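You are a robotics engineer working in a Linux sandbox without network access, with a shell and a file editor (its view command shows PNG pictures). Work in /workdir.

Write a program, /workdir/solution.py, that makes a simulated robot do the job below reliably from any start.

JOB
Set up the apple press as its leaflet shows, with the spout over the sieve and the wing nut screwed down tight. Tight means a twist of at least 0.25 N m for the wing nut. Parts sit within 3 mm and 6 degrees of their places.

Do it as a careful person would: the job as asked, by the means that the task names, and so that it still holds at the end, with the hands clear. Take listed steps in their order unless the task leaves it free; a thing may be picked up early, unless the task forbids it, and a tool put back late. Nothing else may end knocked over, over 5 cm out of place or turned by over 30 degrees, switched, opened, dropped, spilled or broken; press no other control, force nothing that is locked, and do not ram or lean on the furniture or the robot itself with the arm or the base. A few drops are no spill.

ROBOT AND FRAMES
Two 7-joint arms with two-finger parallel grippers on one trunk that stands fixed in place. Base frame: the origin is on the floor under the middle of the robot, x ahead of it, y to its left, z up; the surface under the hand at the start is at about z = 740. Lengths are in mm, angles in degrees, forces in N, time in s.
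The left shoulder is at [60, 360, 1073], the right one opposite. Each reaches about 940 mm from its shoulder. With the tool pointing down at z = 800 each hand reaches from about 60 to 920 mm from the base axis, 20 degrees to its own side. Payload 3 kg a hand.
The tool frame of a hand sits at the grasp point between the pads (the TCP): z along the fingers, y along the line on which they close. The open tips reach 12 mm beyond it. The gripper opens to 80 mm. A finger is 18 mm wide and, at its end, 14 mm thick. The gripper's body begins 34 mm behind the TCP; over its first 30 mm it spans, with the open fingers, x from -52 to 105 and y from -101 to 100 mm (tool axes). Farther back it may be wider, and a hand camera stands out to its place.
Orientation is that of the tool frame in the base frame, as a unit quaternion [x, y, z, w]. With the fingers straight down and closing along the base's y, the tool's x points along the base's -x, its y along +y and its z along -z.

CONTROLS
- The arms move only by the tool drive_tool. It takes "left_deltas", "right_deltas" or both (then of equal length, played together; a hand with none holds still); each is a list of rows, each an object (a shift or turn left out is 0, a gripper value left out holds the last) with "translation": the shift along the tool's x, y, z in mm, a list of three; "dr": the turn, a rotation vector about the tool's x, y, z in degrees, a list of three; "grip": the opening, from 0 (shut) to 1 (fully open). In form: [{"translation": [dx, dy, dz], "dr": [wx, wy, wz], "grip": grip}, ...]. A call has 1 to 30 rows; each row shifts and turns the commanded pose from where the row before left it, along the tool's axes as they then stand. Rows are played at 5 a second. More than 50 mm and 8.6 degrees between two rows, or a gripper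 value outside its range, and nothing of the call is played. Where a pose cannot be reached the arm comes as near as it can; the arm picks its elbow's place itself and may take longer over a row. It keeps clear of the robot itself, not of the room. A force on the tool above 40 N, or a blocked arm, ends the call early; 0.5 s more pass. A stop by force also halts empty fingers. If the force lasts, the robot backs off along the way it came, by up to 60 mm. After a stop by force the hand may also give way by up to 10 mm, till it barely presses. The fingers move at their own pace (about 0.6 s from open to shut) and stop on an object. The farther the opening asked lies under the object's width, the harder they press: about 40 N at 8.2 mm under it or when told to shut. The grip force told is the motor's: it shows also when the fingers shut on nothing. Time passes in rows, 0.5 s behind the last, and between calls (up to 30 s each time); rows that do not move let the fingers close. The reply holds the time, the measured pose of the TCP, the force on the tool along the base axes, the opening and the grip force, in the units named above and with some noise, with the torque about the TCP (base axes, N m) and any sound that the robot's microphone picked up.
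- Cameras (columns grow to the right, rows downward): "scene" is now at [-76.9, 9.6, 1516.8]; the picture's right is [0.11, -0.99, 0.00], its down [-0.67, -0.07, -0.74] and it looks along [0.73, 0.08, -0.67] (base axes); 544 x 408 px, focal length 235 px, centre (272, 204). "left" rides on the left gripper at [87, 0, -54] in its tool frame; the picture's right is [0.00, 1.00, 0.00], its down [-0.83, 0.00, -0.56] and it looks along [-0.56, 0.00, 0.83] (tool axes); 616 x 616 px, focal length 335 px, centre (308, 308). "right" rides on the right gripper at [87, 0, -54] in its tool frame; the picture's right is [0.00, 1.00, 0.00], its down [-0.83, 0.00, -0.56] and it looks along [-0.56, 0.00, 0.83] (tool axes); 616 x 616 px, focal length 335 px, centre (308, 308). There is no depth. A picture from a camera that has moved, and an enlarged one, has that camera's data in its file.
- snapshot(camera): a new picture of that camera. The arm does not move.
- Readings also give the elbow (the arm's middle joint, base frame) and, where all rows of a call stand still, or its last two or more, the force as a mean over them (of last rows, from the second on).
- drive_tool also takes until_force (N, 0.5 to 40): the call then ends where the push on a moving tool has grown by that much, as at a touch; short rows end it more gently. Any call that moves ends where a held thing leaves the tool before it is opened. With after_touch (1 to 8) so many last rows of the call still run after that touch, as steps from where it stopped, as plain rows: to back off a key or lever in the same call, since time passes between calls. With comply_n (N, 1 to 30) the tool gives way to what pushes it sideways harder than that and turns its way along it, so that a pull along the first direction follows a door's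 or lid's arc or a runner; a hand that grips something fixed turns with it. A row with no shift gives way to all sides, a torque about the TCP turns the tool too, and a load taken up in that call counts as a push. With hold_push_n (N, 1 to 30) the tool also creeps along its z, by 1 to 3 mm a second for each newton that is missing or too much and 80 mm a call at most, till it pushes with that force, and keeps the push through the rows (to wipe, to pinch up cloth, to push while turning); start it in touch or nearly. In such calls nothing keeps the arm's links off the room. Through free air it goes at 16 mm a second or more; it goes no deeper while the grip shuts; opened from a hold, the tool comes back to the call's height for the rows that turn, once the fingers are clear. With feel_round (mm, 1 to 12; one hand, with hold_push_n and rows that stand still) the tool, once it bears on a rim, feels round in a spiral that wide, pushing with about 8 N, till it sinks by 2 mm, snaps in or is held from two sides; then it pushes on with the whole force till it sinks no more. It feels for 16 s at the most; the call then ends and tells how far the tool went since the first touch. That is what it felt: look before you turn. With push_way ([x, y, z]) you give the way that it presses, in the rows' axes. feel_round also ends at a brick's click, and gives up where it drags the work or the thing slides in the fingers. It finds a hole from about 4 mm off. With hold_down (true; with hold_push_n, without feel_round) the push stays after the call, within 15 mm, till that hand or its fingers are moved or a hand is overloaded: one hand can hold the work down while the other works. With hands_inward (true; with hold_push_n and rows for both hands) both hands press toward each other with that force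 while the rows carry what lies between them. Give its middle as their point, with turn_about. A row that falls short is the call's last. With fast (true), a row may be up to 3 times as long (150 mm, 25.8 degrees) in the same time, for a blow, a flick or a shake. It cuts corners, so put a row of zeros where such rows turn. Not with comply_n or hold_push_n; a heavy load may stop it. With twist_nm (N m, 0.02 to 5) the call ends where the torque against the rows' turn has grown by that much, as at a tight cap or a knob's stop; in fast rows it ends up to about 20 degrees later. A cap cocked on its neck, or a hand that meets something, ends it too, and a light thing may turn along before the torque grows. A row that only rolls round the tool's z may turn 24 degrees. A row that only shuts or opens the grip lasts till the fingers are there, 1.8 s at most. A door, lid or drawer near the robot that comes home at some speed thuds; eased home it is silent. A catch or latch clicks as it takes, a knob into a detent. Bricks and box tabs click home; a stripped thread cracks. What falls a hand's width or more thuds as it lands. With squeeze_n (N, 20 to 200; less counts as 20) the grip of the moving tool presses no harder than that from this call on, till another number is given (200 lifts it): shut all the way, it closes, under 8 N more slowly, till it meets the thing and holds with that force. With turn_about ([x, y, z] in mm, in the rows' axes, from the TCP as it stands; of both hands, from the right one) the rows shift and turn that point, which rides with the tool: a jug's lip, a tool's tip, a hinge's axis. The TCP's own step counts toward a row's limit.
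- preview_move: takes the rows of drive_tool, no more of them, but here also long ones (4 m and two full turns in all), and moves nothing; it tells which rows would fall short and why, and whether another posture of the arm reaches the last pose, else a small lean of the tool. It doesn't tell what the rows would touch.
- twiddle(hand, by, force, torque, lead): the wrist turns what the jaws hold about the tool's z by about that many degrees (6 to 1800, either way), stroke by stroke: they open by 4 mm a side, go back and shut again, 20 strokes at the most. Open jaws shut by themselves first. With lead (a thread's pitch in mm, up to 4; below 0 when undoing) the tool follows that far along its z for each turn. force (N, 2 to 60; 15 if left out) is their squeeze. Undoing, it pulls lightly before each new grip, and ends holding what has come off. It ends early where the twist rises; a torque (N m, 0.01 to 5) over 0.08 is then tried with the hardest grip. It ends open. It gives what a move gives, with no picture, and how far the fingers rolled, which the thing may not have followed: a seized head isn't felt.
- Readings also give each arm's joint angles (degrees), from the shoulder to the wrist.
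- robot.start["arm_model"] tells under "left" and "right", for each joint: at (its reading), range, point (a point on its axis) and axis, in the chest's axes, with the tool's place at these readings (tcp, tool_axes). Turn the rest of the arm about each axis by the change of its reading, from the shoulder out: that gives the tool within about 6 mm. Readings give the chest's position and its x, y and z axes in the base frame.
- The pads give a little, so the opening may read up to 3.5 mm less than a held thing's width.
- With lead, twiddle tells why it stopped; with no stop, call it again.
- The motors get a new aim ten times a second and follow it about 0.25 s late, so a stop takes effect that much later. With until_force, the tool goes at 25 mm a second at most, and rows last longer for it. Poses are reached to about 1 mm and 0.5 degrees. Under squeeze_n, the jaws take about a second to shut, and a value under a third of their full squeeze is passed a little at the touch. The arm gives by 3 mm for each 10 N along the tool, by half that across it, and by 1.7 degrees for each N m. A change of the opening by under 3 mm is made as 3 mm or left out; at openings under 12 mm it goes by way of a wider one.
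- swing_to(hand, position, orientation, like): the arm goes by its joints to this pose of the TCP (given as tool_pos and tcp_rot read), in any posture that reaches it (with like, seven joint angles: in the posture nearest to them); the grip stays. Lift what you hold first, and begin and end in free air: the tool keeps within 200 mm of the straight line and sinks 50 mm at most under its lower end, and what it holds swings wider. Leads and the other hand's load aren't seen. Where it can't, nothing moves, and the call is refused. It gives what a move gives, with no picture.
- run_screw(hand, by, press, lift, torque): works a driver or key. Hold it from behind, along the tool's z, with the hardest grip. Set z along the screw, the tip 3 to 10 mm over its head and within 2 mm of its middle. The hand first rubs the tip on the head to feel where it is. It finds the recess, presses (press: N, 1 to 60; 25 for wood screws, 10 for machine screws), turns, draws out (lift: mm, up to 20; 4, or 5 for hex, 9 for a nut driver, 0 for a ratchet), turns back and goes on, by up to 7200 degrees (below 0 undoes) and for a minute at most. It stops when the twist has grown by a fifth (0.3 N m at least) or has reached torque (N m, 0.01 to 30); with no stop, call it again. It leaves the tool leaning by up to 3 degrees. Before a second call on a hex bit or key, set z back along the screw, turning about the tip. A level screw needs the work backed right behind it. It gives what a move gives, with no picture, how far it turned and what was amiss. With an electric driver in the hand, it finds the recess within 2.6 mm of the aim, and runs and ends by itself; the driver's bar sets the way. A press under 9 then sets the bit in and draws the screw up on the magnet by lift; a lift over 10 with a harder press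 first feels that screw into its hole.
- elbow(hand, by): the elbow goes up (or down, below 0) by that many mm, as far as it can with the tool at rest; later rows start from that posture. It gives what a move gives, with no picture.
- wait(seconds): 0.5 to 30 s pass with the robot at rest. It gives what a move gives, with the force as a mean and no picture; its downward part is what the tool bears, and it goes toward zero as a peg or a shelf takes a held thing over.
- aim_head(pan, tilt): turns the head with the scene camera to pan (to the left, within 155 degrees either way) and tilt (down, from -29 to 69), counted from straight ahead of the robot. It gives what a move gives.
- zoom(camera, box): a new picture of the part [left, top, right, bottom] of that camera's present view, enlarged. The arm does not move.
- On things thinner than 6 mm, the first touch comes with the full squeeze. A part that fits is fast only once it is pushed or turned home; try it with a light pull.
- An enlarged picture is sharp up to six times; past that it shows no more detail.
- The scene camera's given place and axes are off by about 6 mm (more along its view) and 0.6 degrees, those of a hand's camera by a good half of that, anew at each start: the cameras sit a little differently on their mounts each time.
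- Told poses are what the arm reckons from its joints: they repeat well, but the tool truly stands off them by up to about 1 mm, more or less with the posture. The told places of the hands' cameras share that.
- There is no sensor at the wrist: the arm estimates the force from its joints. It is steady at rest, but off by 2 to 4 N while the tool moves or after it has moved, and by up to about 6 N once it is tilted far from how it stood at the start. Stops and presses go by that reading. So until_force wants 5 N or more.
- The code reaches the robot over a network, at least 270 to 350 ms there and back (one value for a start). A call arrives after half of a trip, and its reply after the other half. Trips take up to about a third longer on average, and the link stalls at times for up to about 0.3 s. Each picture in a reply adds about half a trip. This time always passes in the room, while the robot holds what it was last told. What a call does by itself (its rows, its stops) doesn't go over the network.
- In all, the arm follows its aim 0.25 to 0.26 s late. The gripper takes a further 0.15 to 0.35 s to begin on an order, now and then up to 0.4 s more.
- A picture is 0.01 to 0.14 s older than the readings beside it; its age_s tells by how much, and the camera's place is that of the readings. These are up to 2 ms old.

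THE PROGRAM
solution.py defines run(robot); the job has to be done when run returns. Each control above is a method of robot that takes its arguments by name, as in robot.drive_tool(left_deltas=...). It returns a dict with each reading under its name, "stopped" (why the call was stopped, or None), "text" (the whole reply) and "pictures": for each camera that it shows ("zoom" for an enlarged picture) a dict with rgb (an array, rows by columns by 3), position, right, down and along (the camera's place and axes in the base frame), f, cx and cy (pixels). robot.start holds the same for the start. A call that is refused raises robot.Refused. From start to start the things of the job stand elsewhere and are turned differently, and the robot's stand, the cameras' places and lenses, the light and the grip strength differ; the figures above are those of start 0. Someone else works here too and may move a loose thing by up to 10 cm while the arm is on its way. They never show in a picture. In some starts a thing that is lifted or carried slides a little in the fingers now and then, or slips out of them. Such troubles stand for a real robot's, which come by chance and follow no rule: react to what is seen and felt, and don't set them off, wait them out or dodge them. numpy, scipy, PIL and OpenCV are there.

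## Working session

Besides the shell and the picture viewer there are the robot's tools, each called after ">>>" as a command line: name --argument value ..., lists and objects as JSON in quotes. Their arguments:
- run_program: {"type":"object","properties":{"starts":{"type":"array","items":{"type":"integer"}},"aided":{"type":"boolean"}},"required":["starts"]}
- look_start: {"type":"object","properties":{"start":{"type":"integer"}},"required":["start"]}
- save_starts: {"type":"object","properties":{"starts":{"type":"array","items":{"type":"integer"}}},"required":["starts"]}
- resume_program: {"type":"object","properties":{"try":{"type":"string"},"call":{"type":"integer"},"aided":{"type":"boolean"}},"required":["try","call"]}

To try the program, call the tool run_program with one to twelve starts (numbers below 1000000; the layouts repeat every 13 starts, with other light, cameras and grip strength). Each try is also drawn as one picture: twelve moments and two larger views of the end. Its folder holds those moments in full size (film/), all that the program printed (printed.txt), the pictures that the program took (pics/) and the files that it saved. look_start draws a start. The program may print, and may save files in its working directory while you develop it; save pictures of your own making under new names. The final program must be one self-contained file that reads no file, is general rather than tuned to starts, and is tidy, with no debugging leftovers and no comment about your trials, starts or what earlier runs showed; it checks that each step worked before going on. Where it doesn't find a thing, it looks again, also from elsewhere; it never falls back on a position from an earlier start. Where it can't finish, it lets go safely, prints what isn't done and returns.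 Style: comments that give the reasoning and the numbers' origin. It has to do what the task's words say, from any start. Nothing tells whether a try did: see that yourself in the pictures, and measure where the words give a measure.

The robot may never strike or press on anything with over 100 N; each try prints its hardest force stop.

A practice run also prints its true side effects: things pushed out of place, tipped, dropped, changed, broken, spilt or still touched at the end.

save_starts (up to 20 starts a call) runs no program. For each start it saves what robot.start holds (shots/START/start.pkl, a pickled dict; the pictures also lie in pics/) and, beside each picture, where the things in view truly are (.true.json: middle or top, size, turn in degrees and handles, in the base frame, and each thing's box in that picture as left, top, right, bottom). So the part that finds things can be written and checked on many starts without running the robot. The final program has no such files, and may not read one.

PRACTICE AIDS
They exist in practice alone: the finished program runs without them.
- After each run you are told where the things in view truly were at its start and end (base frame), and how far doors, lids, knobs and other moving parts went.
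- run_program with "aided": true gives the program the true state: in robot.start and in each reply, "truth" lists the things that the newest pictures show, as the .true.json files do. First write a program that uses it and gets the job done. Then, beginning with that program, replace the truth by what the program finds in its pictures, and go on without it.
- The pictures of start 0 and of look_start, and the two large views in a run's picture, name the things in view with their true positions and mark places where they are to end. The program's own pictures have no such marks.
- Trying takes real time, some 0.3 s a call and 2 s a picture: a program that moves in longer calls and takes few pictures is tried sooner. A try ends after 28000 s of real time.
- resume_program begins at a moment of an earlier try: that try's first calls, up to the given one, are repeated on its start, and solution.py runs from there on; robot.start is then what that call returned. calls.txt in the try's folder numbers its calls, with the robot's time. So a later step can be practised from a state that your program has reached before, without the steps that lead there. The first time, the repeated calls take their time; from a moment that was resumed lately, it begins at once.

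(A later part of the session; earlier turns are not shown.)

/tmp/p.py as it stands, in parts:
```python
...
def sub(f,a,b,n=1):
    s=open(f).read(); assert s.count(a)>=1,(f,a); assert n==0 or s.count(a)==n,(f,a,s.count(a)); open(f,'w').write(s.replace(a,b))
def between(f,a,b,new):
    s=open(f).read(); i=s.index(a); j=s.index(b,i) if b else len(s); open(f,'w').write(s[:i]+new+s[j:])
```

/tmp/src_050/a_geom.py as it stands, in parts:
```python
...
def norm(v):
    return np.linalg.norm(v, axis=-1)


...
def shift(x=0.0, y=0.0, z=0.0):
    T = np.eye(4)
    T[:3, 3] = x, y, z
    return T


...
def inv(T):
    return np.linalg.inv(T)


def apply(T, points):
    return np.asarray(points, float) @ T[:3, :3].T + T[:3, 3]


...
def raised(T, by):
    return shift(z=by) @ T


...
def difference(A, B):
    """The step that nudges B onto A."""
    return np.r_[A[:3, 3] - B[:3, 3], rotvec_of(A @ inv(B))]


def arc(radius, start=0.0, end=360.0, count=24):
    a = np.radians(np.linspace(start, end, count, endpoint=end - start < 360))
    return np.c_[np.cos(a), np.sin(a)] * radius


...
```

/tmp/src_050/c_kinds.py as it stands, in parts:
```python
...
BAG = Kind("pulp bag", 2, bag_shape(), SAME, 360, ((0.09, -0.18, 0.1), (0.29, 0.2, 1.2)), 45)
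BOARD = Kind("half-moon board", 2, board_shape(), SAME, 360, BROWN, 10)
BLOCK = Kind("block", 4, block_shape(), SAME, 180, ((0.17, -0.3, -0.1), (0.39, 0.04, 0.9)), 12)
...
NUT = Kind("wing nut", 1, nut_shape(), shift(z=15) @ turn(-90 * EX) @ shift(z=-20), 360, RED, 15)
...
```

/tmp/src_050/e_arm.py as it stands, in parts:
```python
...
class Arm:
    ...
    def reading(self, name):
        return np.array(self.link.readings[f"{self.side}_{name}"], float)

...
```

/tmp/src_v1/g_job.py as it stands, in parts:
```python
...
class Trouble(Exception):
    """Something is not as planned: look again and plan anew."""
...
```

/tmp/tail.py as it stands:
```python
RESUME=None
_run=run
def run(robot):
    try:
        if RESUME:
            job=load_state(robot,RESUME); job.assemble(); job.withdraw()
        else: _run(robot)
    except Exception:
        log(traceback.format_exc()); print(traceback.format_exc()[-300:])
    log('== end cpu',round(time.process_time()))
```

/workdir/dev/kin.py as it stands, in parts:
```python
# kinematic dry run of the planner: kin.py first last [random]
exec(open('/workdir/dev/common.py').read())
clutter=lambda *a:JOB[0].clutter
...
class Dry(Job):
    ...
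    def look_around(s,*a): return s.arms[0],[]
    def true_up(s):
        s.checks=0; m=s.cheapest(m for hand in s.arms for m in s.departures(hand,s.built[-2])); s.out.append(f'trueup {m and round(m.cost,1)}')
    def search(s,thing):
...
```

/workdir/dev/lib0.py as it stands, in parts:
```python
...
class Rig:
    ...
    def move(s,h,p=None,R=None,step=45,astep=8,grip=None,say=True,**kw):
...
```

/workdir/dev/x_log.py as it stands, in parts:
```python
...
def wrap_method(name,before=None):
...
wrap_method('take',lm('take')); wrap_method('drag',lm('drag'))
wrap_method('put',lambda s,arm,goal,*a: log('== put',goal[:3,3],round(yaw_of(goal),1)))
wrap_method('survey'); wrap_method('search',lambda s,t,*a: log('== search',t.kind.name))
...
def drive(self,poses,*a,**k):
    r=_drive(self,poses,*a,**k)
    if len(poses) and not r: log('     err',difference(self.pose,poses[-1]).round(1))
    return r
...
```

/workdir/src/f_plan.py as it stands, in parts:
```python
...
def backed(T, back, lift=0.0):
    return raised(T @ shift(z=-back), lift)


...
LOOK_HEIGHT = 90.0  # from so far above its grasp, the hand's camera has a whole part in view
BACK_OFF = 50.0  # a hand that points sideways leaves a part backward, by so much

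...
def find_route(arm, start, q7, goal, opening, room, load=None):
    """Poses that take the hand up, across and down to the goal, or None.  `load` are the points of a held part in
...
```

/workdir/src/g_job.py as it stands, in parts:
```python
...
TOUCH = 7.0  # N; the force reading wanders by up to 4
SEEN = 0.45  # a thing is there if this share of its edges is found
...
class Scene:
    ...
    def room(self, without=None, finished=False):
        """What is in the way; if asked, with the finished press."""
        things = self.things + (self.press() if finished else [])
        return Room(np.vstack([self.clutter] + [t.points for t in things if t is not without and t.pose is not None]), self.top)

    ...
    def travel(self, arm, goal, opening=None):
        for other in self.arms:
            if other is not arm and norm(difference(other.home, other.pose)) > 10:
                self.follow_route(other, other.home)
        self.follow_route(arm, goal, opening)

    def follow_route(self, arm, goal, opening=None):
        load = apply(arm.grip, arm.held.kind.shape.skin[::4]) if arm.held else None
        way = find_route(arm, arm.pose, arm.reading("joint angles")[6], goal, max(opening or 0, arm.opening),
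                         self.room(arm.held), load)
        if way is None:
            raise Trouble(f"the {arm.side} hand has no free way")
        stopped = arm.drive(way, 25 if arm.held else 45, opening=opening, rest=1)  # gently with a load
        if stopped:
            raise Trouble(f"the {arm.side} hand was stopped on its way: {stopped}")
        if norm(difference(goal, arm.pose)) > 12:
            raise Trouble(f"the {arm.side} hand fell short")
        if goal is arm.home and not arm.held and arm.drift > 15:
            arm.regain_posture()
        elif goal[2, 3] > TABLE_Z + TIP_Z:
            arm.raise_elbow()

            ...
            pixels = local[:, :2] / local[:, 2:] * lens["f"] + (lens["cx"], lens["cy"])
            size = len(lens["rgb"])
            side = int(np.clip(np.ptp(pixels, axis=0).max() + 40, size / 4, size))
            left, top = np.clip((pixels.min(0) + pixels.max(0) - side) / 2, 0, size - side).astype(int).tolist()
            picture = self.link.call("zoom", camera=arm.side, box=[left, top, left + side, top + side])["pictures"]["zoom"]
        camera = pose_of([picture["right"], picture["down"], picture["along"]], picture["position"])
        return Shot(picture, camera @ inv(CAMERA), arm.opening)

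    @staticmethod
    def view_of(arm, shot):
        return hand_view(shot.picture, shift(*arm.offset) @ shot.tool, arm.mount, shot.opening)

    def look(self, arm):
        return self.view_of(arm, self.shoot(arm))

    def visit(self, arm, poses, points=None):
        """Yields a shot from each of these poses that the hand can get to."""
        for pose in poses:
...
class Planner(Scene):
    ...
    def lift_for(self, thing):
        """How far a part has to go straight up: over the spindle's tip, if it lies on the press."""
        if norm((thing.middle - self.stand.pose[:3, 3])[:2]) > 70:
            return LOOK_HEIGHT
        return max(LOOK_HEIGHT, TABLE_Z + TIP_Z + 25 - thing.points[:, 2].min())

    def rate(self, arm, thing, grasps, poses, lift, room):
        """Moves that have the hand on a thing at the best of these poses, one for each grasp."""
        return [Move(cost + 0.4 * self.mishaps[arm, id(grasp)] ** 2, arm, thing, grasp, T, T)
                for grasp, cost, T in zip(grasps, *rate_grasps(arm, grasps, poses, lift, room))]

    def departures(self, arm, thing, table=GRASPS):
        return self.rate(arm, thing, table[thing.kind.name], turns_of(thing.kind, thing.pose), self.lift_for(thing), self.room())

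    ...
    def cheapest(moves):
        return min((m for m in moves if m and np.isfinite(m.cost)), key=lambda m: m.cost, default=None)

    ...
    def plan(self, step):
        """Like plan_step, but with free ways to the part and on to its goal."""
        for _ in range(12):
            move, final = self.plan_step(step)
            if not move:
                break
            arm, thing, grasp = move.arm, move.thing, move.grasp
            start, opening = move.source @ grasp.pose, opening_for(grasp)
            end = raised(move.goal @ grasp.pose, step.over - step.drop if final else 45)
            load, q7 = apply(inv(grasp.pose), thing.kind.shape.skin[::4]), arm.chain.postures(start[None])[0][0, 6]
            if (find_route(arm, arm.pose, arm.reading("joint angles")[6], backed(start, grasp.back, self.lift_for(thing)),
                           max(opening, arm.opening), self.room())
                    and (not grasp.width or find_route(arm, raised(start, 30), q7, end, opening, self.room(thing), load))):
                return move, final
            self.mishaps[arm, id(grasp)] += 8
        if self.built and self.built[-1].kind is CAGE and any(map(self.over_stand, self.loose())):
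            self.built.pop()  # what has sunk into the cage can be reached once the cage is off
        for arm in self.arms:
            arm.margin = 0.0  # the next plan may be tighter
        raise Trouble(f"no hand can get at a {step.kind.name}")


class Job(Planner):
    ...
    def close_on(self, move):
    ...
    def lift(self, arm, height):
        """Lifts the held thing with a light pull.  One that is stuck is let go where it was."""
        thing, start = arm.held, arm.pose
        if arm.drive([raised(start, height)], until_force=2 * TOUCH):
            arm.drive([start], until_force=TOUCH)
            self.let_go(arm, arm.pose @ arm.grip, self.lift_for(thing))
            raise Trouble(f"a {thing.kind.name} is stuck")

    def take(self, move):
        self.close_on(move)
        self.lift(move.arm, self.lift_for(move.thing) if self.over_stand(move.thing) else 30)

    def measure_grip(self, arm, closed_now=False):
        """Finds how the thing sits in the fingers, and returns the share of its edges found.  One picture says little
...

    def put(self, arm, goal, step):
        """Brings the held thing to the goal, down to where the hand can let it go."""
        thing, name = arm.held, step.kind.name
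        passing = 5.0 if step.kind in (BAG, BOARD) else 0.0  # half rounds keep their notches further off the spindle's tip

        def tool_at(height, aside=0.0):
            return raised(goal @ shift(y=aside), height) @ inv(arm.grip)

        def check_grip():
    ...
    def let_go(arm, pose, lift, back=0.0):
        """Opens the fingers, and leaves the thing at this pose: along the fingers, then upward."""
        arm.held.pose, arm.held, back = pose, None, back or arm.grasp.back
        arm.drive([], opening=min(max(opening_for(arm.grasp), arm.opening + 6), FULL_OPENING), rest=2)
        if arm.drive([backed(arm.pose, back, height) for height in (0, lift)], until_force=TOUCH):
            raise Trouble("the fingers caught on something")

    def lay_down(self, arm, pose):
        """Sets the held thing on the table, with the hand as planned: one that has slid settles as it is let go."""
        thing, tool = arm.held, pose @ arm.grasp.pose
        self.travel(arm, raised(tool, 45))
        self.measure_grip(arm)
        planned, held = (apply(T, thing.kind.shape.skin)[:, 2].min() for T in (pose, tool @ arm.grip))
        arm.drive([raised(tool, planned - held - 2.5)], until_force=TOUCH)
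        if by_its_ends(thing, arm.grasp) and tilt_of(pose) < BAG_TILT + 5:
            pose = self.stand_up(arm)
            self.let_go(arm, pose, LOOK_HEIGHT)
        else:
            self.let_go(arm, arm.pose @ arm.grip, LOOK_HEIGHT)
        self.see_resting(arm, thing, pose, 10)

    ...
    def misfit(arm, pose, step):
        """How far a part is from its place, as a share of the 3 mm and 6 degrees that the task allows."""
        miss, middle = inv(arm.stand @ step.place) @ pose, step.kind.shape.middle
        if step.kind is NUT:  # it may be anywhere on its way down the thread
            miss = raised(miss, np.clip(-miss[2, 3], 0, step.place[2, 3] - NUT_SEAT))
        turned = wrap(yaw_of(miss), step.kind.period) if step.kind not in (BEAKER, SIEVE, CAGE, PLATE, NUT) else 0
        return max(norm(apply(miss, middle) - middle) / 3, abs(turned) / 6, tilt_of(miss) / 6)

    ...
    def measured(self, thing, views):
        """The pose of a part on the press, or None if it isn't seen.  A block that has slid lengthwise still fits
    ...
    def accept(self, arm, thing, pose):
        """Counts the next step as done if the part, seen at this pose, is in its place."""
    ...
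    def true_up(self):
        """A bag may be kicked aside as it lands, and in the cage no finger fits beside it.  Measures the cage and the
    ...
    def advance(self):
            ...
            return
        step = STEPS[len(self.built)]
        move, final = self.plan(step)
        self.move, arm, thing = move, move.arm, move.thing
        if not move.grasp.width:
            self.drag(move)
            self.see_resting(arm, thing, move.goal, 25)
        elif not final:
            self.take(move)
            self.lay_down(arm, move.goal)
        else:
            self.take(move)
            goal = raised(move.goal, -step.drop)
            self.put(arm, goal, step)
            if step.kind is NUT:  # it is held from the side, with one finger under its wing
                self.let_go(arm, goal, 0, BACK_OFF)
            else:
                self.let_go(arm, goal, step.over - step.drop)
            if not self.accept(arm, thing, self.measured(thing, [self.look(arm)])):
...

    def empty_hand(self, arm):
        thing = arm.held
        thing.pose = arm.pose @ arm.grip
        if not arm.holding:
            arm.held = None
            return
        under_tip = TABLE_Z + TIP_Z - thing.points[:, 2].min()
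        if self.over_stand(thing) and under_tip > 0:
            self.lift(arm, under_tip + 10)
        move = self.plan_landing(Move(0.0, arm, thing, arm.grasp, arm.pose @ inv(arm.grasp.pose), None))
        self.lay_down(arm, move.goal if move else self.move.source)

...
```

```bash
cd /workdir/src && cat > /tmp/e.py <<'E'
import sys; sys.path.insert(0,'/workdir/dev')
from p import *
between('g_job.py','    def put(self, arm, goal, step):','    @staticmethod\n    def let_go','''    def check_grip(self, arm, goal, step):
        """Makes sure that the held thing still sits so that the hand can put it at the goal."""
        thing, name = arm.held, step.kind.name
        if self.measure_grip(arm) < (0.7 if step.drop else SEEN):  # what sinks out of reach can't be taken again
            raise Trouble(f"a {name} is not plainly seen in the fingers")
        if step.drop and arm.opening < arm.grasp.width - 2 and sum(self.mishaps.values()) < 2:  # worth a new grasp or two
            raise Trouble(f"a {name} is wedged askew between the fingers, and would spring aside")
        held_as, end = arm.grasp._replace(pose=inv(arm.grip)), raised(goal, step.drop)
        if norm(difference(held_as.pose, arm.grasp.pose)) > 5 and not self.cheapest(
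                self.rate(arm, thing, [held_as], [end], step.over - step.drop, self.room(thing))):
            raise Trouble(f"a {name} has slid too far in the fingers")

    def bring(self, arm, goal, step):
        """Carries the held thing over the goal, and down to where it is about to go in."""
        passing = goal @ shift(y=5) if step.kind in (BAG, BOARD) else goal  # keeps their notches further off the spindle's tip
        way = [raised(passing, step.over), raised(passing, step.entry), raised(goal, step.entry)]
        self.travel(arm, way[0] @ inv(arm.grip))
        self.check_grip(arm, goal, step)
        if arm.drive(way @ inv(arm.grip), until_force=TOUCH):
            raise Trouble(f"a {step.kind.name} met something on its way down")

    def insert(self, arm, goal, step):
        """Lowers the held thing to where the hand can let it go.  If it catches, it is tried 1 and 2 mm to each side."""
        for aside in np.vstack([(0, 0), arc(1.0, count=4), arc(2.0, 22, 382, 8)]):
            self.check_grip(arm, goal, step)
            tool = shift(*aside) @ goal @ inv(arm.grip)
            arm.drive([raised(tool, step.entry)], rest=1)
            before, height = np.inf, step.entry
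            while height < before - 20:  # what was stopped after a good way has only rubbed
                arm.drive([raised(tool, step.drop or -2.5)], until_force=TOUCH)
                before, height = height, (arm.pose - tool)[2, 3]
                if height < step.drop + 1.5:
                    return
            arm.drive([raised(arm.pose, step.entry - height)], speed=10, rest=1)
        raise Trouble(f"a {step.kind.name} would not go in")

    def put(self, move, step):
        """Takes a part to its place and checks it there.  The opening pads may flick a light part aside by 2 mm;
        where nothing guides it, it is then set anew."""
        arm, thing, goal = move.arm, move.thing, raised(move.goal, -step.drop)
        self.take(move)
        self.bring(arm, goal, step)
        for may_set_anew in (True, True, False) if thing.kind in (BOARD, BLOCK) else (False,):
            self.insert(arm, goal, step)
            if step.kind is NUT:  # it is held from the side, with one finger under its wing
                self.let_go(arm, goal, 0, BACK_OFF)
            else:
                self.let_go(arm, goal, step.over - step.drop)
            pose = self.measured(thing, [self.look(arm)])
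            if pose is None or not (may_set_anew and 0.55 < self.misfit(arm, pose, step) < 1.3):
                break
            self.close_on(move._replace(source=pose))
            self.lift(arm, step.entry)
        if not self.accept(arm, thing, pose):
            raise Trouble(f"a {step.kind.name} does not seem to be in its place")

''')
between('g_job.py','''        else:
            self.take(move)
            goal = raised(move.goal, -step.drop)''','    def empty_hand','''        else:
            self.put(move, step)

''')
between('g_job.py','    def follow_route(self','        if way is None:','''    def route(self, arm, goal, opening=None):
        load = apply(arm.grip, arm.held.kind.shape.skin[::4]) if arm.held else None
        return find_route(arm, arm.pose, arm.reading("joint angles")[6], goal, max(opening or 0, arm.opening),
                          self.room(arm.held), load)

    def follow_route(self, arm, goal, opening=None):
        way = self.route(arm, goal, opening)
''')
sub('g_job.py','''        self.lay_down(arm, move.goal if move else self.move.source)''','''        free = move and self.route(arm, raised(move.goal @ arm.grasp.pose, HOVER))
        self.lay_down(arm, move.goal if free else self.move.source)''')
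sub('g_job.py','''        self.travel(arm, raised(tool, 45))''','''        self.travel(arm, raised(tool, HOVER))''')
sub('g_job.py','''step.over - step.drop if final else 45)''','''step.over - step.drop if final else HOVER)''')
sub('g_job.py','''            if (find_route(arm, arm.pose, arm.reading("joint angles")[6], backed(start, grasp.back, self.lift_for(thing)),
                           max(opening, arm.opening), self.room())
''','''            if (self.route(arm, backed(start, grasp.back, self.lift_for(thing)), opening)
''')
sub('f_plan.py','''BACK_OFF = 50.0''','''HOVER = 45.0  # from so far above the table, a carried part is lowered by touch
BACK_OFF = 50.0''')
sub('../dev/x_log.py',"wrap_method('put',lambda s,arm,goal,*a:","wrap_method('insert',lambda s,arm,goal,*a:")
sub('../dev/kin.py',"def true_up(s):\n        s.checks=0; m=s.cheapest(m for hand in s.arms for m in s.departures(hand,s.built[-2])); s.out.append(f'trueup {m and round(m.cost,1)}')","def true_up(s): s.checks=0")
E
python3 /tmp/e.py && cd ../dev && OMP_NUM_THREADS=1 python3 kin.py 0 3
```

```text
0 L0 ok 62s rows 1369 aside-cage@2:r0.9/0.5(10s) drag-block@2:r3.9/0.5 drag-block@2:r23.1/0.3(9s) drag-block@2:r3.6/0.3(8s) aside-board@7:r2.7/0.5 
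1 L1 ok 35s rows 1151 {'7 the left hand has no free way.': 1}
2 L3 ok 30s rows 1116 aside-bag@5:l4.3/3.2 
```

```bash
cd /workdir && cat src/a_geom.py && sed -n 1,139p src/d_vision.py
```

```text
import itertools
from collections import Counter, namedtuple
from contextlib import contextmanager
from functools import cached_property

import cv2
import numpy as np
from scipy import ndimage
from scipy.spatial import cKDTree
from scipy.spatial.transform import Rotation

# ======================================================================================
# Geometry.  Lengths in mm, angles in degrees, poses as 4 x 4 matrices.
# ======================================================================================
EX, EY, EZ = np.eye(3)
SAME = np.eye(4)


def norm(v):
    return np.linalg.norm(v, axis=-1)


def unit(v):
    return v / np.maximum(norm(v), 1e-9)[..., None]


def wrap(angle, period=360.0):
    return (angle + period / 2) % period - period / 2


def pose_of(axes, position=(0.0, 0.0, 0.0)):
    """The pose with these x, y and z axes, which need not be quite square."""
    T = np.eye(4)
    T[:3, :3] = Rotation.from_matrix(np.array(axes, float).T).as_matrix()
    T[:3, 3] = position
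    return T


def shift(x=0.0, y=0.0, z=0.0):
    T = np.eye(4)
    T[:3, 3] = x, y, z
    return T


def turn(rotvec):
    T = np.eye(4)
    T[:3, :3] = cv2.Rodrigues(np.radians(rotvec).astype(float))[0]
    return T


def inv(T):
    return np.linalg.inv(T)


def apply(T, points):
    return np.asarray(points, float) @ T[:3, :3].T + T[:3, 3]


def rotvec_of(T):
    return Rotation.from_matrix(T[..., :3, :3]).as_rotvec(degrees=True)


def heading(v):
    return float(np.degrees(np.arctan2(v[1], v[0])))


def yaw_of(T):
    return heading(T[:3, 0])


def tilt_of(T):
    return float(np.degrees(np.arccos(np.clip(T[2, 2], -1, 1))))


def flat_pose(x, y, z, yaw):
    return shift(x, y, z) @ turn(yaw * EZ)


def raised(T, by):
    return shift(z=by) @ T


def nudged(T, step):
    """T shifted by step[:3] and turned by step[3:] about its own origin, along the outer axes."""
    out = turn(step[3:]) @ T
    out[:3, 3] = T[:3, 3] + step[:3]
    return out


def difference(A, B):
    """The step that nudges B onto A."""
    return np.r_[A[:3, 3] - B[:3, 3], rotvec_of(A @ inv(B))]


def arc(radius, start=0.0, end=360.0, count=24):
    a = np.radians(np.linspace(start, end, count, endpoint=end - start < 360))
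    return np.c_[np.cos(a), np.sin(a)] * radius


def rectangle(x0, x1, y0, y1):
    return np.array([[x0, y0], [x1, y0], [x1, y1], [x0, y1]], float)


def span(half, step):
    """Values from -half to half, with 0 among them."""
    return np.arange(-(half // step), half // step + 1) * step


def grid(*axes):
    return np.stack(np.meshgrid(*axes, indexing="ij"), -1).reshape(-1, len(axes)).astype(float)


class Shape:
    """A rigid thing: convex solids (what hides), points on them (what is in the way), edges (what is seen).

    An edge sample is a point, the edge's direction, the normals of the two faces that meet there, the
    radius by which the edge is rounded, and a flag for a drawn line.  The point is on the rounding's axis.
    """

    def __init__(self):
        self.solids = []
        self.skin = np.zeros((0, 3))
        self.edges = np.zeros((0, 14))

    @cached_property
    def middle(self):
        return (self.skin.min(0) + self.skin.max(0)) / 2

    @cached_property
    def radius(self):
        return norm(self.skin - self.middle).max()

    def solid(self, outline, z0, z1, T=SAME):
        """A prism over a convex, anticlockwise outline."""
        side = np.roll(outline, -1, 0) - outline
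        normals = np.vstack([unit(np.c_[side[:, 1], -side[:, 0], np.zeros(len(side))]), -EZ, EZ])
        offsets = np.r_[(normals[:-2, :2] * outline).sum(1), -z0, z1]
        rim = np.vstack([np.linspace(p, p + s, int(norm(s) / 5) + 1, endpoint=False) for p, s in zip(outline, side)])
        inner = grid(*[np.arange(low + 4, high - 2, 8) for low, high in zip(outline.min(0), outline.max(0))])
        inner = inner[(inner @ normals[:-2, :2].T < offsets[:-2]).all(1)]
        layers = [(rim, z) for z in np.linspace(z0, z1, int((z1 - z0) / 12) + 2)] + [(inner, z0), (inner, z1)]
        self.skin = np.vstack([self.skin] + [apply(T, np.c_[flat, np.full(len(flat), z)]) for flat, z in layers])
        normals = normals @ T[:3, :3].T
        self.solids.append((normals, offsets + normals @ T[:3, 3]))
        return self

    def tube(self, inner, outer, z0, z1, start=0.0, end=360.0, count=16, T=SAME):
        """A round wall as a ring of convex pieces."""
        angles = np.linspace(start, end, count + 1)
        for a, b in zip(angles, angles[1:]):
            self.solid(np.vstack([arc(outer, a, b, 3), arc(inner, a, b, 2)[::-1]]), z0, z1, T)
        return self

    def edge(self, points, along, face_a, face_b, rounding=0.0, T=SAME, drawn=False):
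        vectors = [np.broadcast_to(v, points.shape) @ T[:3, :3].T for v in (along, face_a, face_b)]
        rows = np.hstack([apply(T, points), *vectors, np.tile([rounding, drawn], (len(points), 1))])
        self.edges = np.vstack([self.edges, rows])
        return self

    def line(self, p, q, face_a, face_b, rounding=0.0, T=SAME, step=3.0, drawn=False):
        p, q = np.array(p, float), np.array(q, float)
        count = max(2, int(norm(q - p) / step))
        points = p + np.outer((np.arange(count) + 1) / (count + 1), q - p)
        return self.edge(points, unit(q - p), face_a, face_b, rounding, T, drawn)

    def circle(self, radius, z, up=1, out=1, rounding=0.0, start=0.0, end=360.0, T=SAME, step=3.0):
        """The rim between a level face (facing up or down) and a round wall (facing out or in).
        The crease at a wall's foot shows as a lower rim would."""
        count = max(8, int(np.radians(end - start) * radius / step))
        radial = np.c_[arc(1.0, start, end, count), np.zeros(count)]
        points = radial * (radius - out * rounding) + (z - up * rounding) * EZ
        return self.edge(points, np.cross(EZ, radial), up * EZ, out * radial, rounding, T)

    def rod(self, radius, z0, z1, step=3.0, start=0.0, end=359.9):
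        """The outline of a round wall: three edges that are all rounding."""
        normals = np.c_[arc(1.0, start, end, 4), np.zeros(4)]
        for face_a, face_b in zip(normals, normals[1:]):
            self.line(z0 * EZ, z1 * EZ, face_a, face_b, radius, step=step)
        return self

    def slab(self, outline, z0, z1, rounding=0.0, T=SAME, bottom=True, step=3.0):
        """A convex prism with all its edges."""
        self.solid(outline, z0, z1, T)
        side = np.roll(outline, -1, 0) - outline
        normals = unit(np.c_[side[:, 1], -side[:, 0], np.zeros(len(side))])
        before = np.roll(normals, 1, 0)
        inward = (normals + before) / (1 + (normals * before).sum(1, keepdims=True))
        core = np.c_[outline, np.zeros(len(outline))] - rounding * inward
        low, high = (z0 + rounding) * EZ, (z1 - rounding) * EZ
        for p, q, normal, last in zip(core, np.roll(core, -1, 0), normals, before):
            self.line(p + high, q + high, EZ, normal, rounding, T, step)
            self.line(p + low, p + high, last, normal, rounding, T, step)
            if bottom:
                self.line(p + low, q + low, -EZ, normal, rounding, T, step)
        return self

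    @cached_property
    def planes(self):
        """The normals and offsets of all faces, and where each solid's faces begin."""
        normals, offsets = zip(*self.solids)
        return np.vstack(normals).T, np.concatenate(offsets), np.cumsum([0] + [len(o) for o in offsets[:-1]])

    def hides(self, T, points, eye, slack=0.4):
        """Which of the points are hidden from the eye by this shape, standing at T and shrunk by slack."""
        back = inv(T)
        local, eye = apply(back, points), apply(back, eye)
        sight = unit(eye - local)
        hidden = norm(np.cross(self.middle - eye, sight)) < self.radius if self.solids else np.zeros(len(points), bool)
        if hidden.any():
            normals, offsets, first = self.planes
            start = (local + 2.0 * sight)[hidden]  # 2 mm off the point, so that an edge is not hidden by its own faces
            rate = (eye - start) @ normals
            at = (offsets - slack - start @ normals) / np.where(np.abs(rate) < 1e-9, 1e-9, rate)
            enter = np.maximum.reduceat(np.where(rate < 0, at, 0.0), first, 1)
            leave = np.minimum.reduceat(np.where(rate >= 0, at, 1.0), first, 1)
            hidden[hidden] = (np.maximum(enter, 0.0) < np.minimum(leave, 1.0)).any(1)
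        return hidden

    def distance(self, T, points):
        """A lower bound of each point's distance from this shape standing at T; below 0 inside it."""
        normals, offsets, first = self.planes
        return np.maximum.reduceat(apply(inv(T), points) @ normals - offsets, first, 1).min(1)


# ======================================================================================
# Vision: colours tell where to look, and a thing's edges, fitted to the picture, tell its pose.
# ======================================================================================
class View:
    """A picture, the camera's pose, and the camera's own hand: boxes in the frame in which the camera is at `mount`."""

    def __init__(self, picture, pose, boxes=(), mount=SAME):
        self.pose, self.f = pose, picture["f"]
        self.centre = np.array([picture["cx"], picture["cy"]]) - 0.5  # pixel middles lie at half numbers
        # In logarithms, a contrast doesn't depend on the light; the 25 keeps the grain of dark places down.
        self.rgb = cv2.GaussianBlur(np.asarray(picture["rgb"], np.float32) + 25, (0, 0), 0.8)
        self.tone = np.log(self.rgb)
        self.inside = np.pad(np.ones(np.array(self.tone.shape[:2]) - 8, np.uint8), 4)
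        self.hand, self.free = Shape(), self.inside.copy()  # free: the pixels that show no hand
        for box in boxes:
            self.hand.solid(rectangle(*box.T[0], *box.T[1]), *box.T[2], inv(mount))
            cv2.fillConvexPoly(self.free, cv2.convexHull(self.project(grid(*box.T), mount).round().astype(np.int32)), 0)
        green = self.tone[..., 1] - self.tone[..., [0, 2]].mean(2) > 0.05
        green &= self.tone[..., 1] - self.tone[..., 0] > 0.05
        relative = self.tone - np.median(self.tone[green] if green.any() else self.tone[0], axis=0)
        self.colours = np.dstack([relative[..., [0, 2]] - relative[..., [1]], relative.mean(2)])

    @property
    def eye(self):
        return self.pose[:3, 3]

    def project(self, points, pose=None):
        local = apply(inv(self.pose if pose is None else pose), points)
        return local[..., :2] / np.maximum(local[..., 2:], 1.0) * self.f + self.centre

    def pixel_size(self, point):
        return max(apply(inv(self.pose), point)[2], 20.0) / self.f

    def sample(self, image, pixels):
        u, v = np.moveaxis(np.rint(pixels).astype(int), -1, 0)
        return image[np.clip(v, 0, image.shape[0] - 1), np.clip(u, 0, image.shape[1] - 1)]

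    def sees(self, points):
        return self.sample(self.free, self.project(points)) > 0

    def shows(self, colour, points):
        values = self.sample(self.colours, self.project(points))
        return ((values > colour[0]) & (values < colour[1])).all(-1)


def outline(shape, T, view, others=()):
    """The edges of a shape at T that show in the view, with the things `others` in the way: their points,
    their normals in the picture, how plainly each shows, and which are drawn lines."""
    E = shape.edges
    points = apply(T, E[:, :3])
    along, face_a, face_b = (E[:, k:k + 3] @ T[:3, :3].T for k in (3, 6, 9))
    sight, rounding = view.eye - points, E[:, 12]
    front_a, front_b = ((face * sight).sum(1) > rounding for face in (face_a, face_b))
    # A rounded edge shows where the line of sight grazes it, or, if it is narrow, between two visible faces.
    grazed = front_a ^ front_b
    outward = np.cross(along, sight)
    sine = np.minimum(rounding / np.maximum(norm(outward), 1e-9), 1.0)[:, None]
    outward, facing = unit(outward), unit(np.cross(outward, along))
    outward *= np.where((outward * (face_a + face_b)).sum(1) < 0, -1, 1)[:, None]
    points = points + rounding[:, None] * np.where(grazed[:, None], outward * np.sqrt(1 - sine ** 2) + facing * sine,
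                                                   unit(face_a + face_b))
    shown = (grazed | front_a & (rounding < 3)) & (view.sample(view.inside, view.project(points)) > 0)
    for thing, pose in ((view.hand, view.pose), (shape, T), *others):
        shown[shown] = ~thing.hides(pose, points[shown], view.eye)
    points, drawn = points[shown], E[shown, 13] > 0
    tangent = view.project(points + along[shown] * 0.1) - view.project(points)
    foreshortening = norm(np.cross(along[shown], unit(sight[shown])))
    return points, unit(tangent[:, ::-1] * (1, -1)), np.where(grazed[shown] | drawn, 1.0, 0.4) * foreshortening, drawn


def edge_count(shape, T, views, others=()):
    return sum(len(outline(shape, T, view, others)[0]) for view in views)


def nearest_edges(view, pixels, normals, drawn, reach):
    """Searches along each normal, reach pixels each way, for a step of colour (or a red line): its offset and strength."""
    offsets = span(reach.max() + 3, 0.5)
    profile = 0
    for aside in (-1.5, 0, 1.5):
        at = pixels + aside * normals[:, ::-1] * (1, -1) * ~drawn[:, None]
        at = (at[:, None] + normals[:, None] * offsets[:, None]).astype(np.float32)
        profile = profile + cv2.remap(view.rgb, at[..., 0], at[..., 1], cv2.INTER_LINEAR,
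                                      borderMode=cv2.BORDER_REPLICATE) / 3
    profile = profile / profile.mean(1, keepdims=True)  # not logarithms: they would shift a blurred edge
    change = profile[:, 6:-4] - profile[:, 4:-6]
    grey = change.mean(2, keepdims=True)
    step = np.sqrt(grey[..., 0] ** 2 + 4 * ((change - grey) ** 2).sum(2))  # hue counts double: shadows have little
    red = profile[..., 0] - profile[..., 1]
    strength = np.where(drawn[:, None], np.maximum(2 * red[:, 5:-5] - red[:, :-10] - red[:, 10:], 0), step)
    offsets, middle = offsets[6:-6], strength[:, 1:-1]
    near = np.abs(offsets) / reach[:, None]
    peaks = (middle >= strength[:, 2:]) & (middle > strength[:, :-2]) & (near <= 1)
    merit = peaks * np.sqrt(middle) * np.exp(-1.4 * near ** 2)
    best = merit.argmax(1)
    a, b, c = (strength[np.arange(len(best)), best + k] for k in range(3))
    return offsets[best] + 0.25 * (a - c) / np.minimum(a - 2 * b + c, -1e-6), b * (merit.max(1) > 0)


def adjust(scene, spread, windows):
    """Robust least squares on edges.  scene(x) lists (shape, pose, view, camera pose, things in the way); x starts
    at 0 and is expected within spread; windows are the shrinking distances (mm) within which edges are looked for.
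    Returns x and the share of the edges in view that were found where the fit has them."""
    spread = np.array(spread, float)
    x, share = np.zeros(len(spread)), 0.0
    for window in windows:
        found, expected = {}, 0.0
        for k, (shape, T, view, camera, others) in enumerate(scene(x)):
            view.pose = camera
            points, normals, weights, drawn = outline(shape, T, view, others)
            if len(points) < 8:
                continue
            size, pixels = view.pixel_size(points.mean(0)), view.project(points)
            # Where a thing has drawn lines, its other edges are lumpy cloth: four times less exact.
            loose = np.where(drawn | ~shape.edges[:, 13].any(), 1.0, 4.0)
            reach = np.maximum(2, np.maximum(window, 0.6 * loose) / size)
            offsets, strength = nearest_edges(view, pixels, normals, drawn, reach)
            real = strength > 0.03  # the grain stays under this
            found[k] = [v[real] for v in (apply(inv(T), points), pixels + normals * offsets[:, None],
                                          normals * (size / loose[:, None]), weights,
                                          np.full(len(points), max(0.5, 0.6 * size)))]
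            expected += weights[real | (view.sample(view.rgb, pixels).min(1) < 265)].sum()  # glare swallows edges
        if not found:
            return x, 0.0

        def misfit(x):
            return np.concatenate([((view.project(apply(T, found[k][0]), camera) - found[k][1]) * found[k][2]).sum(1)
                                   for k, (_, T, view, camera, _) in enumerate(scene(x)) if k in found])

        weights, allowed = (np.concatenate([entry[k] for entry in found.values()]) for k in (3, 4))
        errors = misfit(x)
        J = np.stack([(misfit(x + step) - errors) / 0.01 for step in 0.01 * np.eye(len(x))], 1)
        for _ in range(3):
            w = weights / 0.3 ** 2 / (1 + (errors / (0.25 * window)) ** 2)  # an edge is good to 0.3 mm
            step = np.linalg.solve(J.T @ (J * w[:, None]) + np.diag(spread ** -2), J.T @ (errors * w) + x / spread ** 2)
            x, errors = x - step, errors - J @ step
        share = weights[np.abs(errors) < allowed].sum() / (expected + 4)  # a few edges prove little
    return x, share
```

```bash
cd /workdir && sed -n 188,430p src/d_vision.py
```

```text
def spun(kind, T, rotvecs):
    """The pose turned about the thing's middle by each of the rotation vectors.
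    The pan turns about its hub: its rim then scores the same at every angle, and the spout decides."""
    about = shift(*apply(T, kind.shape.middle * (0, 0, 1) if kind is PAN else kind.shape.middle))
    return [about @ turn(rotvec) @ inv(about) @ T for rotvec in rotvecs]


def locate(kind, T, views, within, turned, others=(), rise=0.05):
    """The pose of a thing that rests within so many mm and degrees of T, and the share of its edges found."""
    stages = [(max(1.0, within / 10), within, turned)]
    if stages[0][0] > 1.0 or kind is BAG:
        stages.append((0.5, 3.0, 7.0) if kind is BAG else (1.0, 4.0, 9.0))  # the seam's zigzag is fine
    for cell, within, turned in stages:
        poses = spun(kind, T, np.outer(span(min(turned, kind.period / 2), 3.0 * cell), EZ))
        steps = span(within, 1.5 * cell)
        T = scan(kind.shape, poses, grid(steps, steps, [0]), views[:1], cell, others)
    return fit(kind.shape, T, views, (3, 3, rise, 0.01, 0.01, 5 if kind.period else 0.01), others)


CELL = 4.0  # mm, of the maps of the table
AREA = np.arange(360, 1120, CELL), np.arange(-800, 800, CELL)  # what the two hands can reach of it, and a margin


def colour_map(colour, height, views):
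    """For each cell of the level cut at this height: the share of the views in which it has that colour."""
    cells = grid(*AREA, [TABLE_Z + height])
    seen = np.array([view.sees(cells) for view in views])
    share = (np.array([view.shows(colour, cells) for view in views]) & seen).sum(0) / np.maximum(seen.sum(0), 1)
    return share.reshape(len(AREA[0]), -1).astype(np.float32)


def table_map(views):
    """The cells of the table top: the convex hull of its large green patches."""
    green = ndimage.binary_opening(colour_map(TABLE_COLOUR, 0, views) > 0.6, np.ones((7, 7)))
    top = np.zeros(green.shape, np.uint8)
    if green.any():
        cv2.fillConvexPoly(top, cv2.convexHull(np.argwhere(green)[:, ::-1].astype(np.int32)), 1)
    return top > 0


def likely_places(kind, views, where, known, number):
    """Poses on the cells `where`, and off the known things, at which the kind's footprint fits a patch of its colour.
    The best come first."""
    patch = colour_map(kind.colour, kind.cut, views)
    rest = shift(*-apply(kind.rest, kind.shape.middle)[:2]) @ kind.rest
    skin = apply(rest, kind.shape.skin)
    half = int(norm(skin[:, :2]).max() / CELL) + 4
    angles = np.arange(0, kind.period, 15) if kind.period > 90 else [0]
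    scores = []
    for angle in angles:
        inside, hull = np.zeros((2, 2 * half + 1, 2 * half + 1), np.uint8)
        at = np.rint(apply(turn(angle * EZ), skin)[:, 1::-1] / CELL + half).astype(np.int32)
        inside[at[:, 1], at[:, 0]] = 1
        inside = cv2.morphologyEx(inside, cv2.MORPH_CLOSE, np.ones((3, 3), np.uint8))
        cv2.fillConvexPoly(hull, cv2.convexHull(at), 1)
        around = cv2.dilate(hull, np.ones((7, 7), np.uint8)) - hull
        scores.append(cv2.filter2D(patch, -1, (inside / inside.sum() - around / around.sum()).astype(np.float32)))
    best = np.max(scores, 0) * where
    peaks = np.argwhere((best == ndimage.maximum_filter(best, 9)) & (best > 0.1))
    poses = (flat_pose(AREA[0][i], AREA[1][j], TABLE_Z, angles[np.argmax([s[i, j] for s in scores])]) @ rest
             for i, j in sorted(peaks, key=lambda at: -best[tuple(at)]))
    return list(itertools.islice((T for T in poses if not overlaps(kind, T, known, 0.3)), number))


def best_views(kind, T, views, others):
    """The views that show much of a thing at T from near by, the best first."""
    def merit(view):
        return edge_count(kind.shape, T, [view], others) / norm(view.eye - T[:3, 3]) ** 0.5

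    merits = [merit(view) for view in views]
    return [views[k] for k in np.argsort(merits)[::-1] if merits[k] > 0.5 * max(merits)]


def colour_share(kind, T, views):
    """How much of a thing at T has its kind's colour."""
    points = apply(T, kind.shape.skin[::5] * 0.95 + kind.shape.middle * 0.05)
    return np.mean([view.shows(kind.colour, points)[view.sees(points)].mean() for view in views])


def detect(kind, views, where, known, number, together=3, rise=0.05):
    """Up to `number` poses of things of this kind that rest on the table and aren't among the known (shape, pose)."""
    found = []
    for T in likely_places(kind, views, where, known, number + 2):
        others = [(shape, pose) for shape, pose in known if norm(pose[:3, 3] - T[:3, 3]) < 300]
        good = best_views(kind, T, views, others)[:together]
        if good:
            T, share = locate(kind, T, good, 18, 180, others, rise)
            found.append((share * min(1.0, 2 * colour_share(kind, T, good)), T))
    poses = []
    for share, T in sorted(found, key=lambda entry: -entry[0]):
        if share > 0.42 and not overlaps(kind, T, known + [(kind.shape, pose) for pose in poses], 0.05):
            poses.append(T)
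    return poses[:number]


def attitudes(kind, tilts):
    """A thing's turns, 22.5 degrees apart, that tilt it by these angles from the way it rests."""
    round_ = kind.period < 90 or kind is PAN
    turns = []
    for tilt in tilts:
        count = max(1, round(16 * np.sin(np.radians(tilt))))
        for own in [0] if round_ else np.arange(count) * 360 / count:
            T = turn(tilt * EX) @ turn(own * EZ) @ kind.rest
            if lean_of(kind, righted(kind, T)) > tilt - 1:  # otherwise a smaller tilt looks the same
                turns += [turn(yaw * EZ) @ T for yaw in ([0] if round_ and count == 1 else np.arange(0, 360, 22.5))]
    return turns


def find_fallen(kind, views, spot, known, tilts):
    """A thing that has come to lie within 150 mm of the spot, on the table or on known things, tilted by about one
    of these angles.  Returns its pose and how well the views bear it out (0 to 1)."""
    shape, step, half = kind.shape, 8.0, 36
    heights = np.full((2 * half + 1,) * 2, TABLE_Z)
    for other, pose in known:
        points = apply(pose, other.skin[other.skin[:, 2] < 81])  # nothing stays on the spindle's tip
        at = np.clip(np.rint((points[:, :2] - spot[:2]) / step).astype(int) + half, 0, 2 * half)
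        np.maximum.at(heights, tuple(at.T), points[:, 2])

    def coloured(points):
        return np.mean([view.shows(kind.colour, points) for view in views], 0)

    # Only the 500 places that show its colour best are tried; the beaker has none, and gets the nearest.
    cells = grid(span(18, 1), span(18, 1)).astype(int) + half
    ground = np.c_[spot[:2] + (cells - half) * step, heights[tuple(cells.T)]]
    promise = coloured(ground[:, None] + grid(span(12, 12), span(12, 12), [8, 24])).mean(1) - norm(cells - half) / 100
    cells, ground = (v[np.argsort(-promise)[:500]] for v in (cells, ground))
    poses, shifts, colours = [], [], []
    for T in attitudes(kind, tilts):
        points = (shape.skin[::1 + len(shape.skin) // 240] - shape.middle) @ T[:3, :3].T
        under = cells[:, None] + np.rint(0.85 * points[:, :2] / step).astype(int)  # 0.85: room to slide into a gap
        middles = np.c_[ground[:, :2], (heights[under[..., 0], under[..., 1]] - points[:, 2]).max(1)]
        poses.append(shift(*middles[0] - apply(T, shape.middle)) @ T)
        shifts.append(middles - middles[0])
        colours.append(coloured(middles[:, None] + 0.85 * points[::10]).mean(1))
    if not poses:
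        return None, 0.0
    shifts = np.array(shifts)
    scores = np.mean([contrast_met(shape, poses, shifts, view, 3.5, most=80) for view in views], 0) + 0.15 * np.array(colours)
    turns = np.array(poses)[:, :3, :3]
    found = []
    for enough in (0.85, 0.8, 0.7, 0.65, 0.6, 0.6, 0.6, 0.6):
        i, j = np.unravel_index(scores.argmax(), scores.shape)
        found.append(settle(kind, shift(*shifts[i, j]) @ poses[i], views, known))
        alike = np.einsum("nij,ij->n", turns, turns[i]) > 1 + 2 * np.cos(np.radians(35))
        scores[np.ix_(alike, norm(ground - ground[j]) < 25)] = 0
        if max(merit for _, merit in found) > enough:
            break
    return max(found, key=lambda entry: entry[1])


def settle(kind, T, views, known):
    """Refines a pose that may be off by 12 mm and 12 degrees in every way.  Returns it, and how well it is borne out."""
    others = [(shape, pose) for shape, pose in known if norm(pose[:2, 3] - T[:2, 3]) < 220]
    for cell in (2.4, 1.2, 0.6)[:3 if kind is BAG else 2]:  # the seam's zigzag is fine
        poses = spun(kind, T, grid(*[span(4 * cell, 4 * cell)] * 3))
        T = scan(kind.shape, poses, grid(*[span(4 * cell, 1.33 * cell)] * 3), views, cell, others)
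        if kind in (PAN, CAGE):  # where the spout or the slats are
            angles = span(kind.period / 2 if cell > 2 else 9, 2 * cell)
            T = scan(kind.shape, spun(kind, T, np.outer(angles, T[:3, 2])), np.zeros((1, 3)), views, cell, others)
    T, share = fit(kind.shape, T, views, (4, 4, 4, 6, 6, 6), others, windows=(3.5, 2.5, 1.5, 1.0, 0.7))
    T = righted(kind, T)
    if lean_of(kind, T) < 6 and abs(apply(T, kind.shape.skin)[:, 2].min() - TABLE_Z) < 5:  # it rests on the table
        resting = T @ inv(kind.rest)
        T = fit(kind.shape, flat_pose(*resting[:2, 3], TABLE_Z, yaw_of(resting)) @ kind.rest, views, (2, 2, 0.05, 0.01, 0.01, 3), others)[0]
    # What is mostly hidden, or lies inside another thing, fits by chance.
    shown, whole = (edge_count(kind.shape, T, views, hiding) for hiding in (others, ()))
    if overlaps(kind, T, others, 0.15, -2) or apply(T, kind.shape.skin)[:, 2].min() < TABLE_Z - 5:
        return T, 0.0
    return T, share * min(1.0, 2 * shown / max(whole, 1))


def overlaps(kind, T, things, share, gap=2.0):
    points = apply(T, kind.shape.skin[::3])
    return any((shape.distance(pose, points) < gap).mean() > share for shape, pose in things if shape.solids)


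def calibrate(shots, stand):
    """Where a hand camera truly sits, from its shots (view, tool pose) of the stand, which is roughly at `stand`.
    Returns the camera's pose in the tool's frame, the stand's pose and the share of edges found."""
    def solution(x):
        return CAMERA @ nudged(SAME, x[:6]), nudged(stand, np.r_[x[6:9], 0, 0, x[9]])

    def scene(x):
        mount, T = solution(x)
        return [(STAND.shape, T, view, shift(*wobble) @ tool @ mount, ())
                for (view, tool), wobble in zip(shots, x[10:].reshape(-1, 3))]

    # The task's figures: the mount is off by some 4 mm and 0.4 degrees, and the arm errs a little in each posture.
    spread = [4, 4, 4, 0.5, 0.5, 0.5, 8, 8, 0.3, 2] + [0.3] * 3 * len(shots)
    x, share = adjust(scene, spread, (12, 9, 7, 5, 4, 3, 2, 1.5, 1, 0.7))
    return *solution(x), share


def find_leaflet(views):
    """The leaflet's pose, or None.  It faces the robot, so its foot is a line with white behind and green in front."""
    white, green = colour_map(LEAFLET_COLOUR, 0, views), colour_map(TABLE_COLOUR, 0, views)
    found = []
    for yaw in span(30, 2):
        behind, before = strips = np.zeros((2, 131, 131), np.float32)
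        for strip, (x0, x1) in zip(strips, ((2, 24), (-24, -2))):
            corners = rectangle(x0, x1, -210, 210) @ turn(-yaw * EZ)[:2, :2]
            cv2.fillConvexPoly(strip, np.rint(corners[:, ::-1] / CELL + 65).astype(np.int32), 1)
            strip /= strip.sum()
        score = sum(cv2.filter2D(colour, -1, weights, borderType=cv2.BORDER_CONSTANT)
                    for colour, weights in ((white, 2 * behind - before), (green, before - behind)))
        i, j = np.unravel_index(score.argmax(), score.shape)
        found.append((score[i, j], flat_pose(AREA[0][i], AREA[1][j], TABLE_Z, yaw) @ shift(96.5)))
    score, pose = max(found, key=lambda entry: entry[0])
    return pose if score > 1.8 else None  # a perfect foot scores 3


def clutter(views, top, known):
    """Points on whatever else stands on the table (the leaflet, fruit), and a fence along its far edges.

    A spot in the air is free if any view shows the green table behind it; it is taken if a view shows
    something there that is neither the table nor a known thing, and it stands on other such spots."""
    leaflet = [(LEAFLET_SHAPE, pose) for pose in [find_leaflet(views)] if pose is not None]
    xs, ys, zs = AREA[0][::3], AREA[1][::3], TABLE_Z + np.arange(36, 320, 12)
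    spots = grid(xs, ys, zs)
    free, strange = np.zeros((2, len(spots)), bool)
    for view in views:
        unknown = view.free.copy()
        for shape, pose in known + leaflet:
            pixels = view.project(apply(pose, shape.skin))
            if np.abs(pixels).max() < 3000:  # not behind the camera
                cv2.fillConvexPoly(unknown, cv2.convexHull(pixels.astype(np.int32)), 0)
        free |= view.shows(TABLE_COLOUR, spots) & view.sees(spots)
        strange |= view.sample(cv2.erode(unknown, np.ones((9, 9), np.uint8)), view.project(spots)) > 0
    free, strange = (v.reshape(len(xs), len(ys), -1) for v in (free, strange))
    top = top[::3, ::3]
    base = ndimage.binary_opening(strange[..., 0] & ~free[..., 0] & ndimage.binary_erosion(top, iterations=3))
    taken = np.logical_and.accumulate(~free, axis=2) & base[..., None]
    taken &= ~ndimage.binary_erosion(taken)
    # Beyond the table there may be walls, except toward the robot.
    fence = ndimage.binary_dilation(top, iterations=3) & ~ndimage.binary_dilation(top, iterations=2)
    fence &= np.arange(len(xs))[:, None] > np.argwhere(top)[:, 0].min() + 8
    taken[..., ::2] |= fence[..., None]
    return np.vstack([spots[taken.ravel()]] + [apply(pose, shape.skin) for shape, pose in leaflet])
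```

```bash
cd /workdir && ls && wc -l src/*.py && cat dev/mk.sh dev/build.py
```

```text
dev
pics
runs
shots
solution.py
src
start0
   224 src/a_geom.py
   112 src/b_shapes.py
    54 src/c_kinds.py
   429 src/d_vision.py
   204 src/e_arm.py
   295 src/f_plan.py
   959 src/g_job.py
  2277 total
#!/bin/bash
# mk.sh tail [run call]
cd /workdir; cp dev/$1.py /tmp/tail.py
if [ -n "$2" ]; then f=$(ls /workdir/runs/$2*/state_$3.pkl); sed -i "s#^RESUME=None#RESUME='$f'#" /tmp/tail.py; fi
python3 dev/build.py dev/x_log.py /tmp/tail.py && python3 -m pyflakes solution.py 2>/dev/null | grep -v redefinition; python3 -c "import ast;ast.parse(open('solution.py').read())"
import sys,glob
def source(names=None):
    fs=sorted(glob.glob('/workdir/src/*.py'))
    if names: fs=[f for f in fs if f.split('/')[-1][0] in names]
    return ''.join(open(f).read() for f in fs)
if __name__=='__main__':
    s=source()
    for t in sys.argv[1:]: s+='\n'+open(t).read()
    open('/workdir/solution.py','w').write(s.rstrip()+'\n')
```

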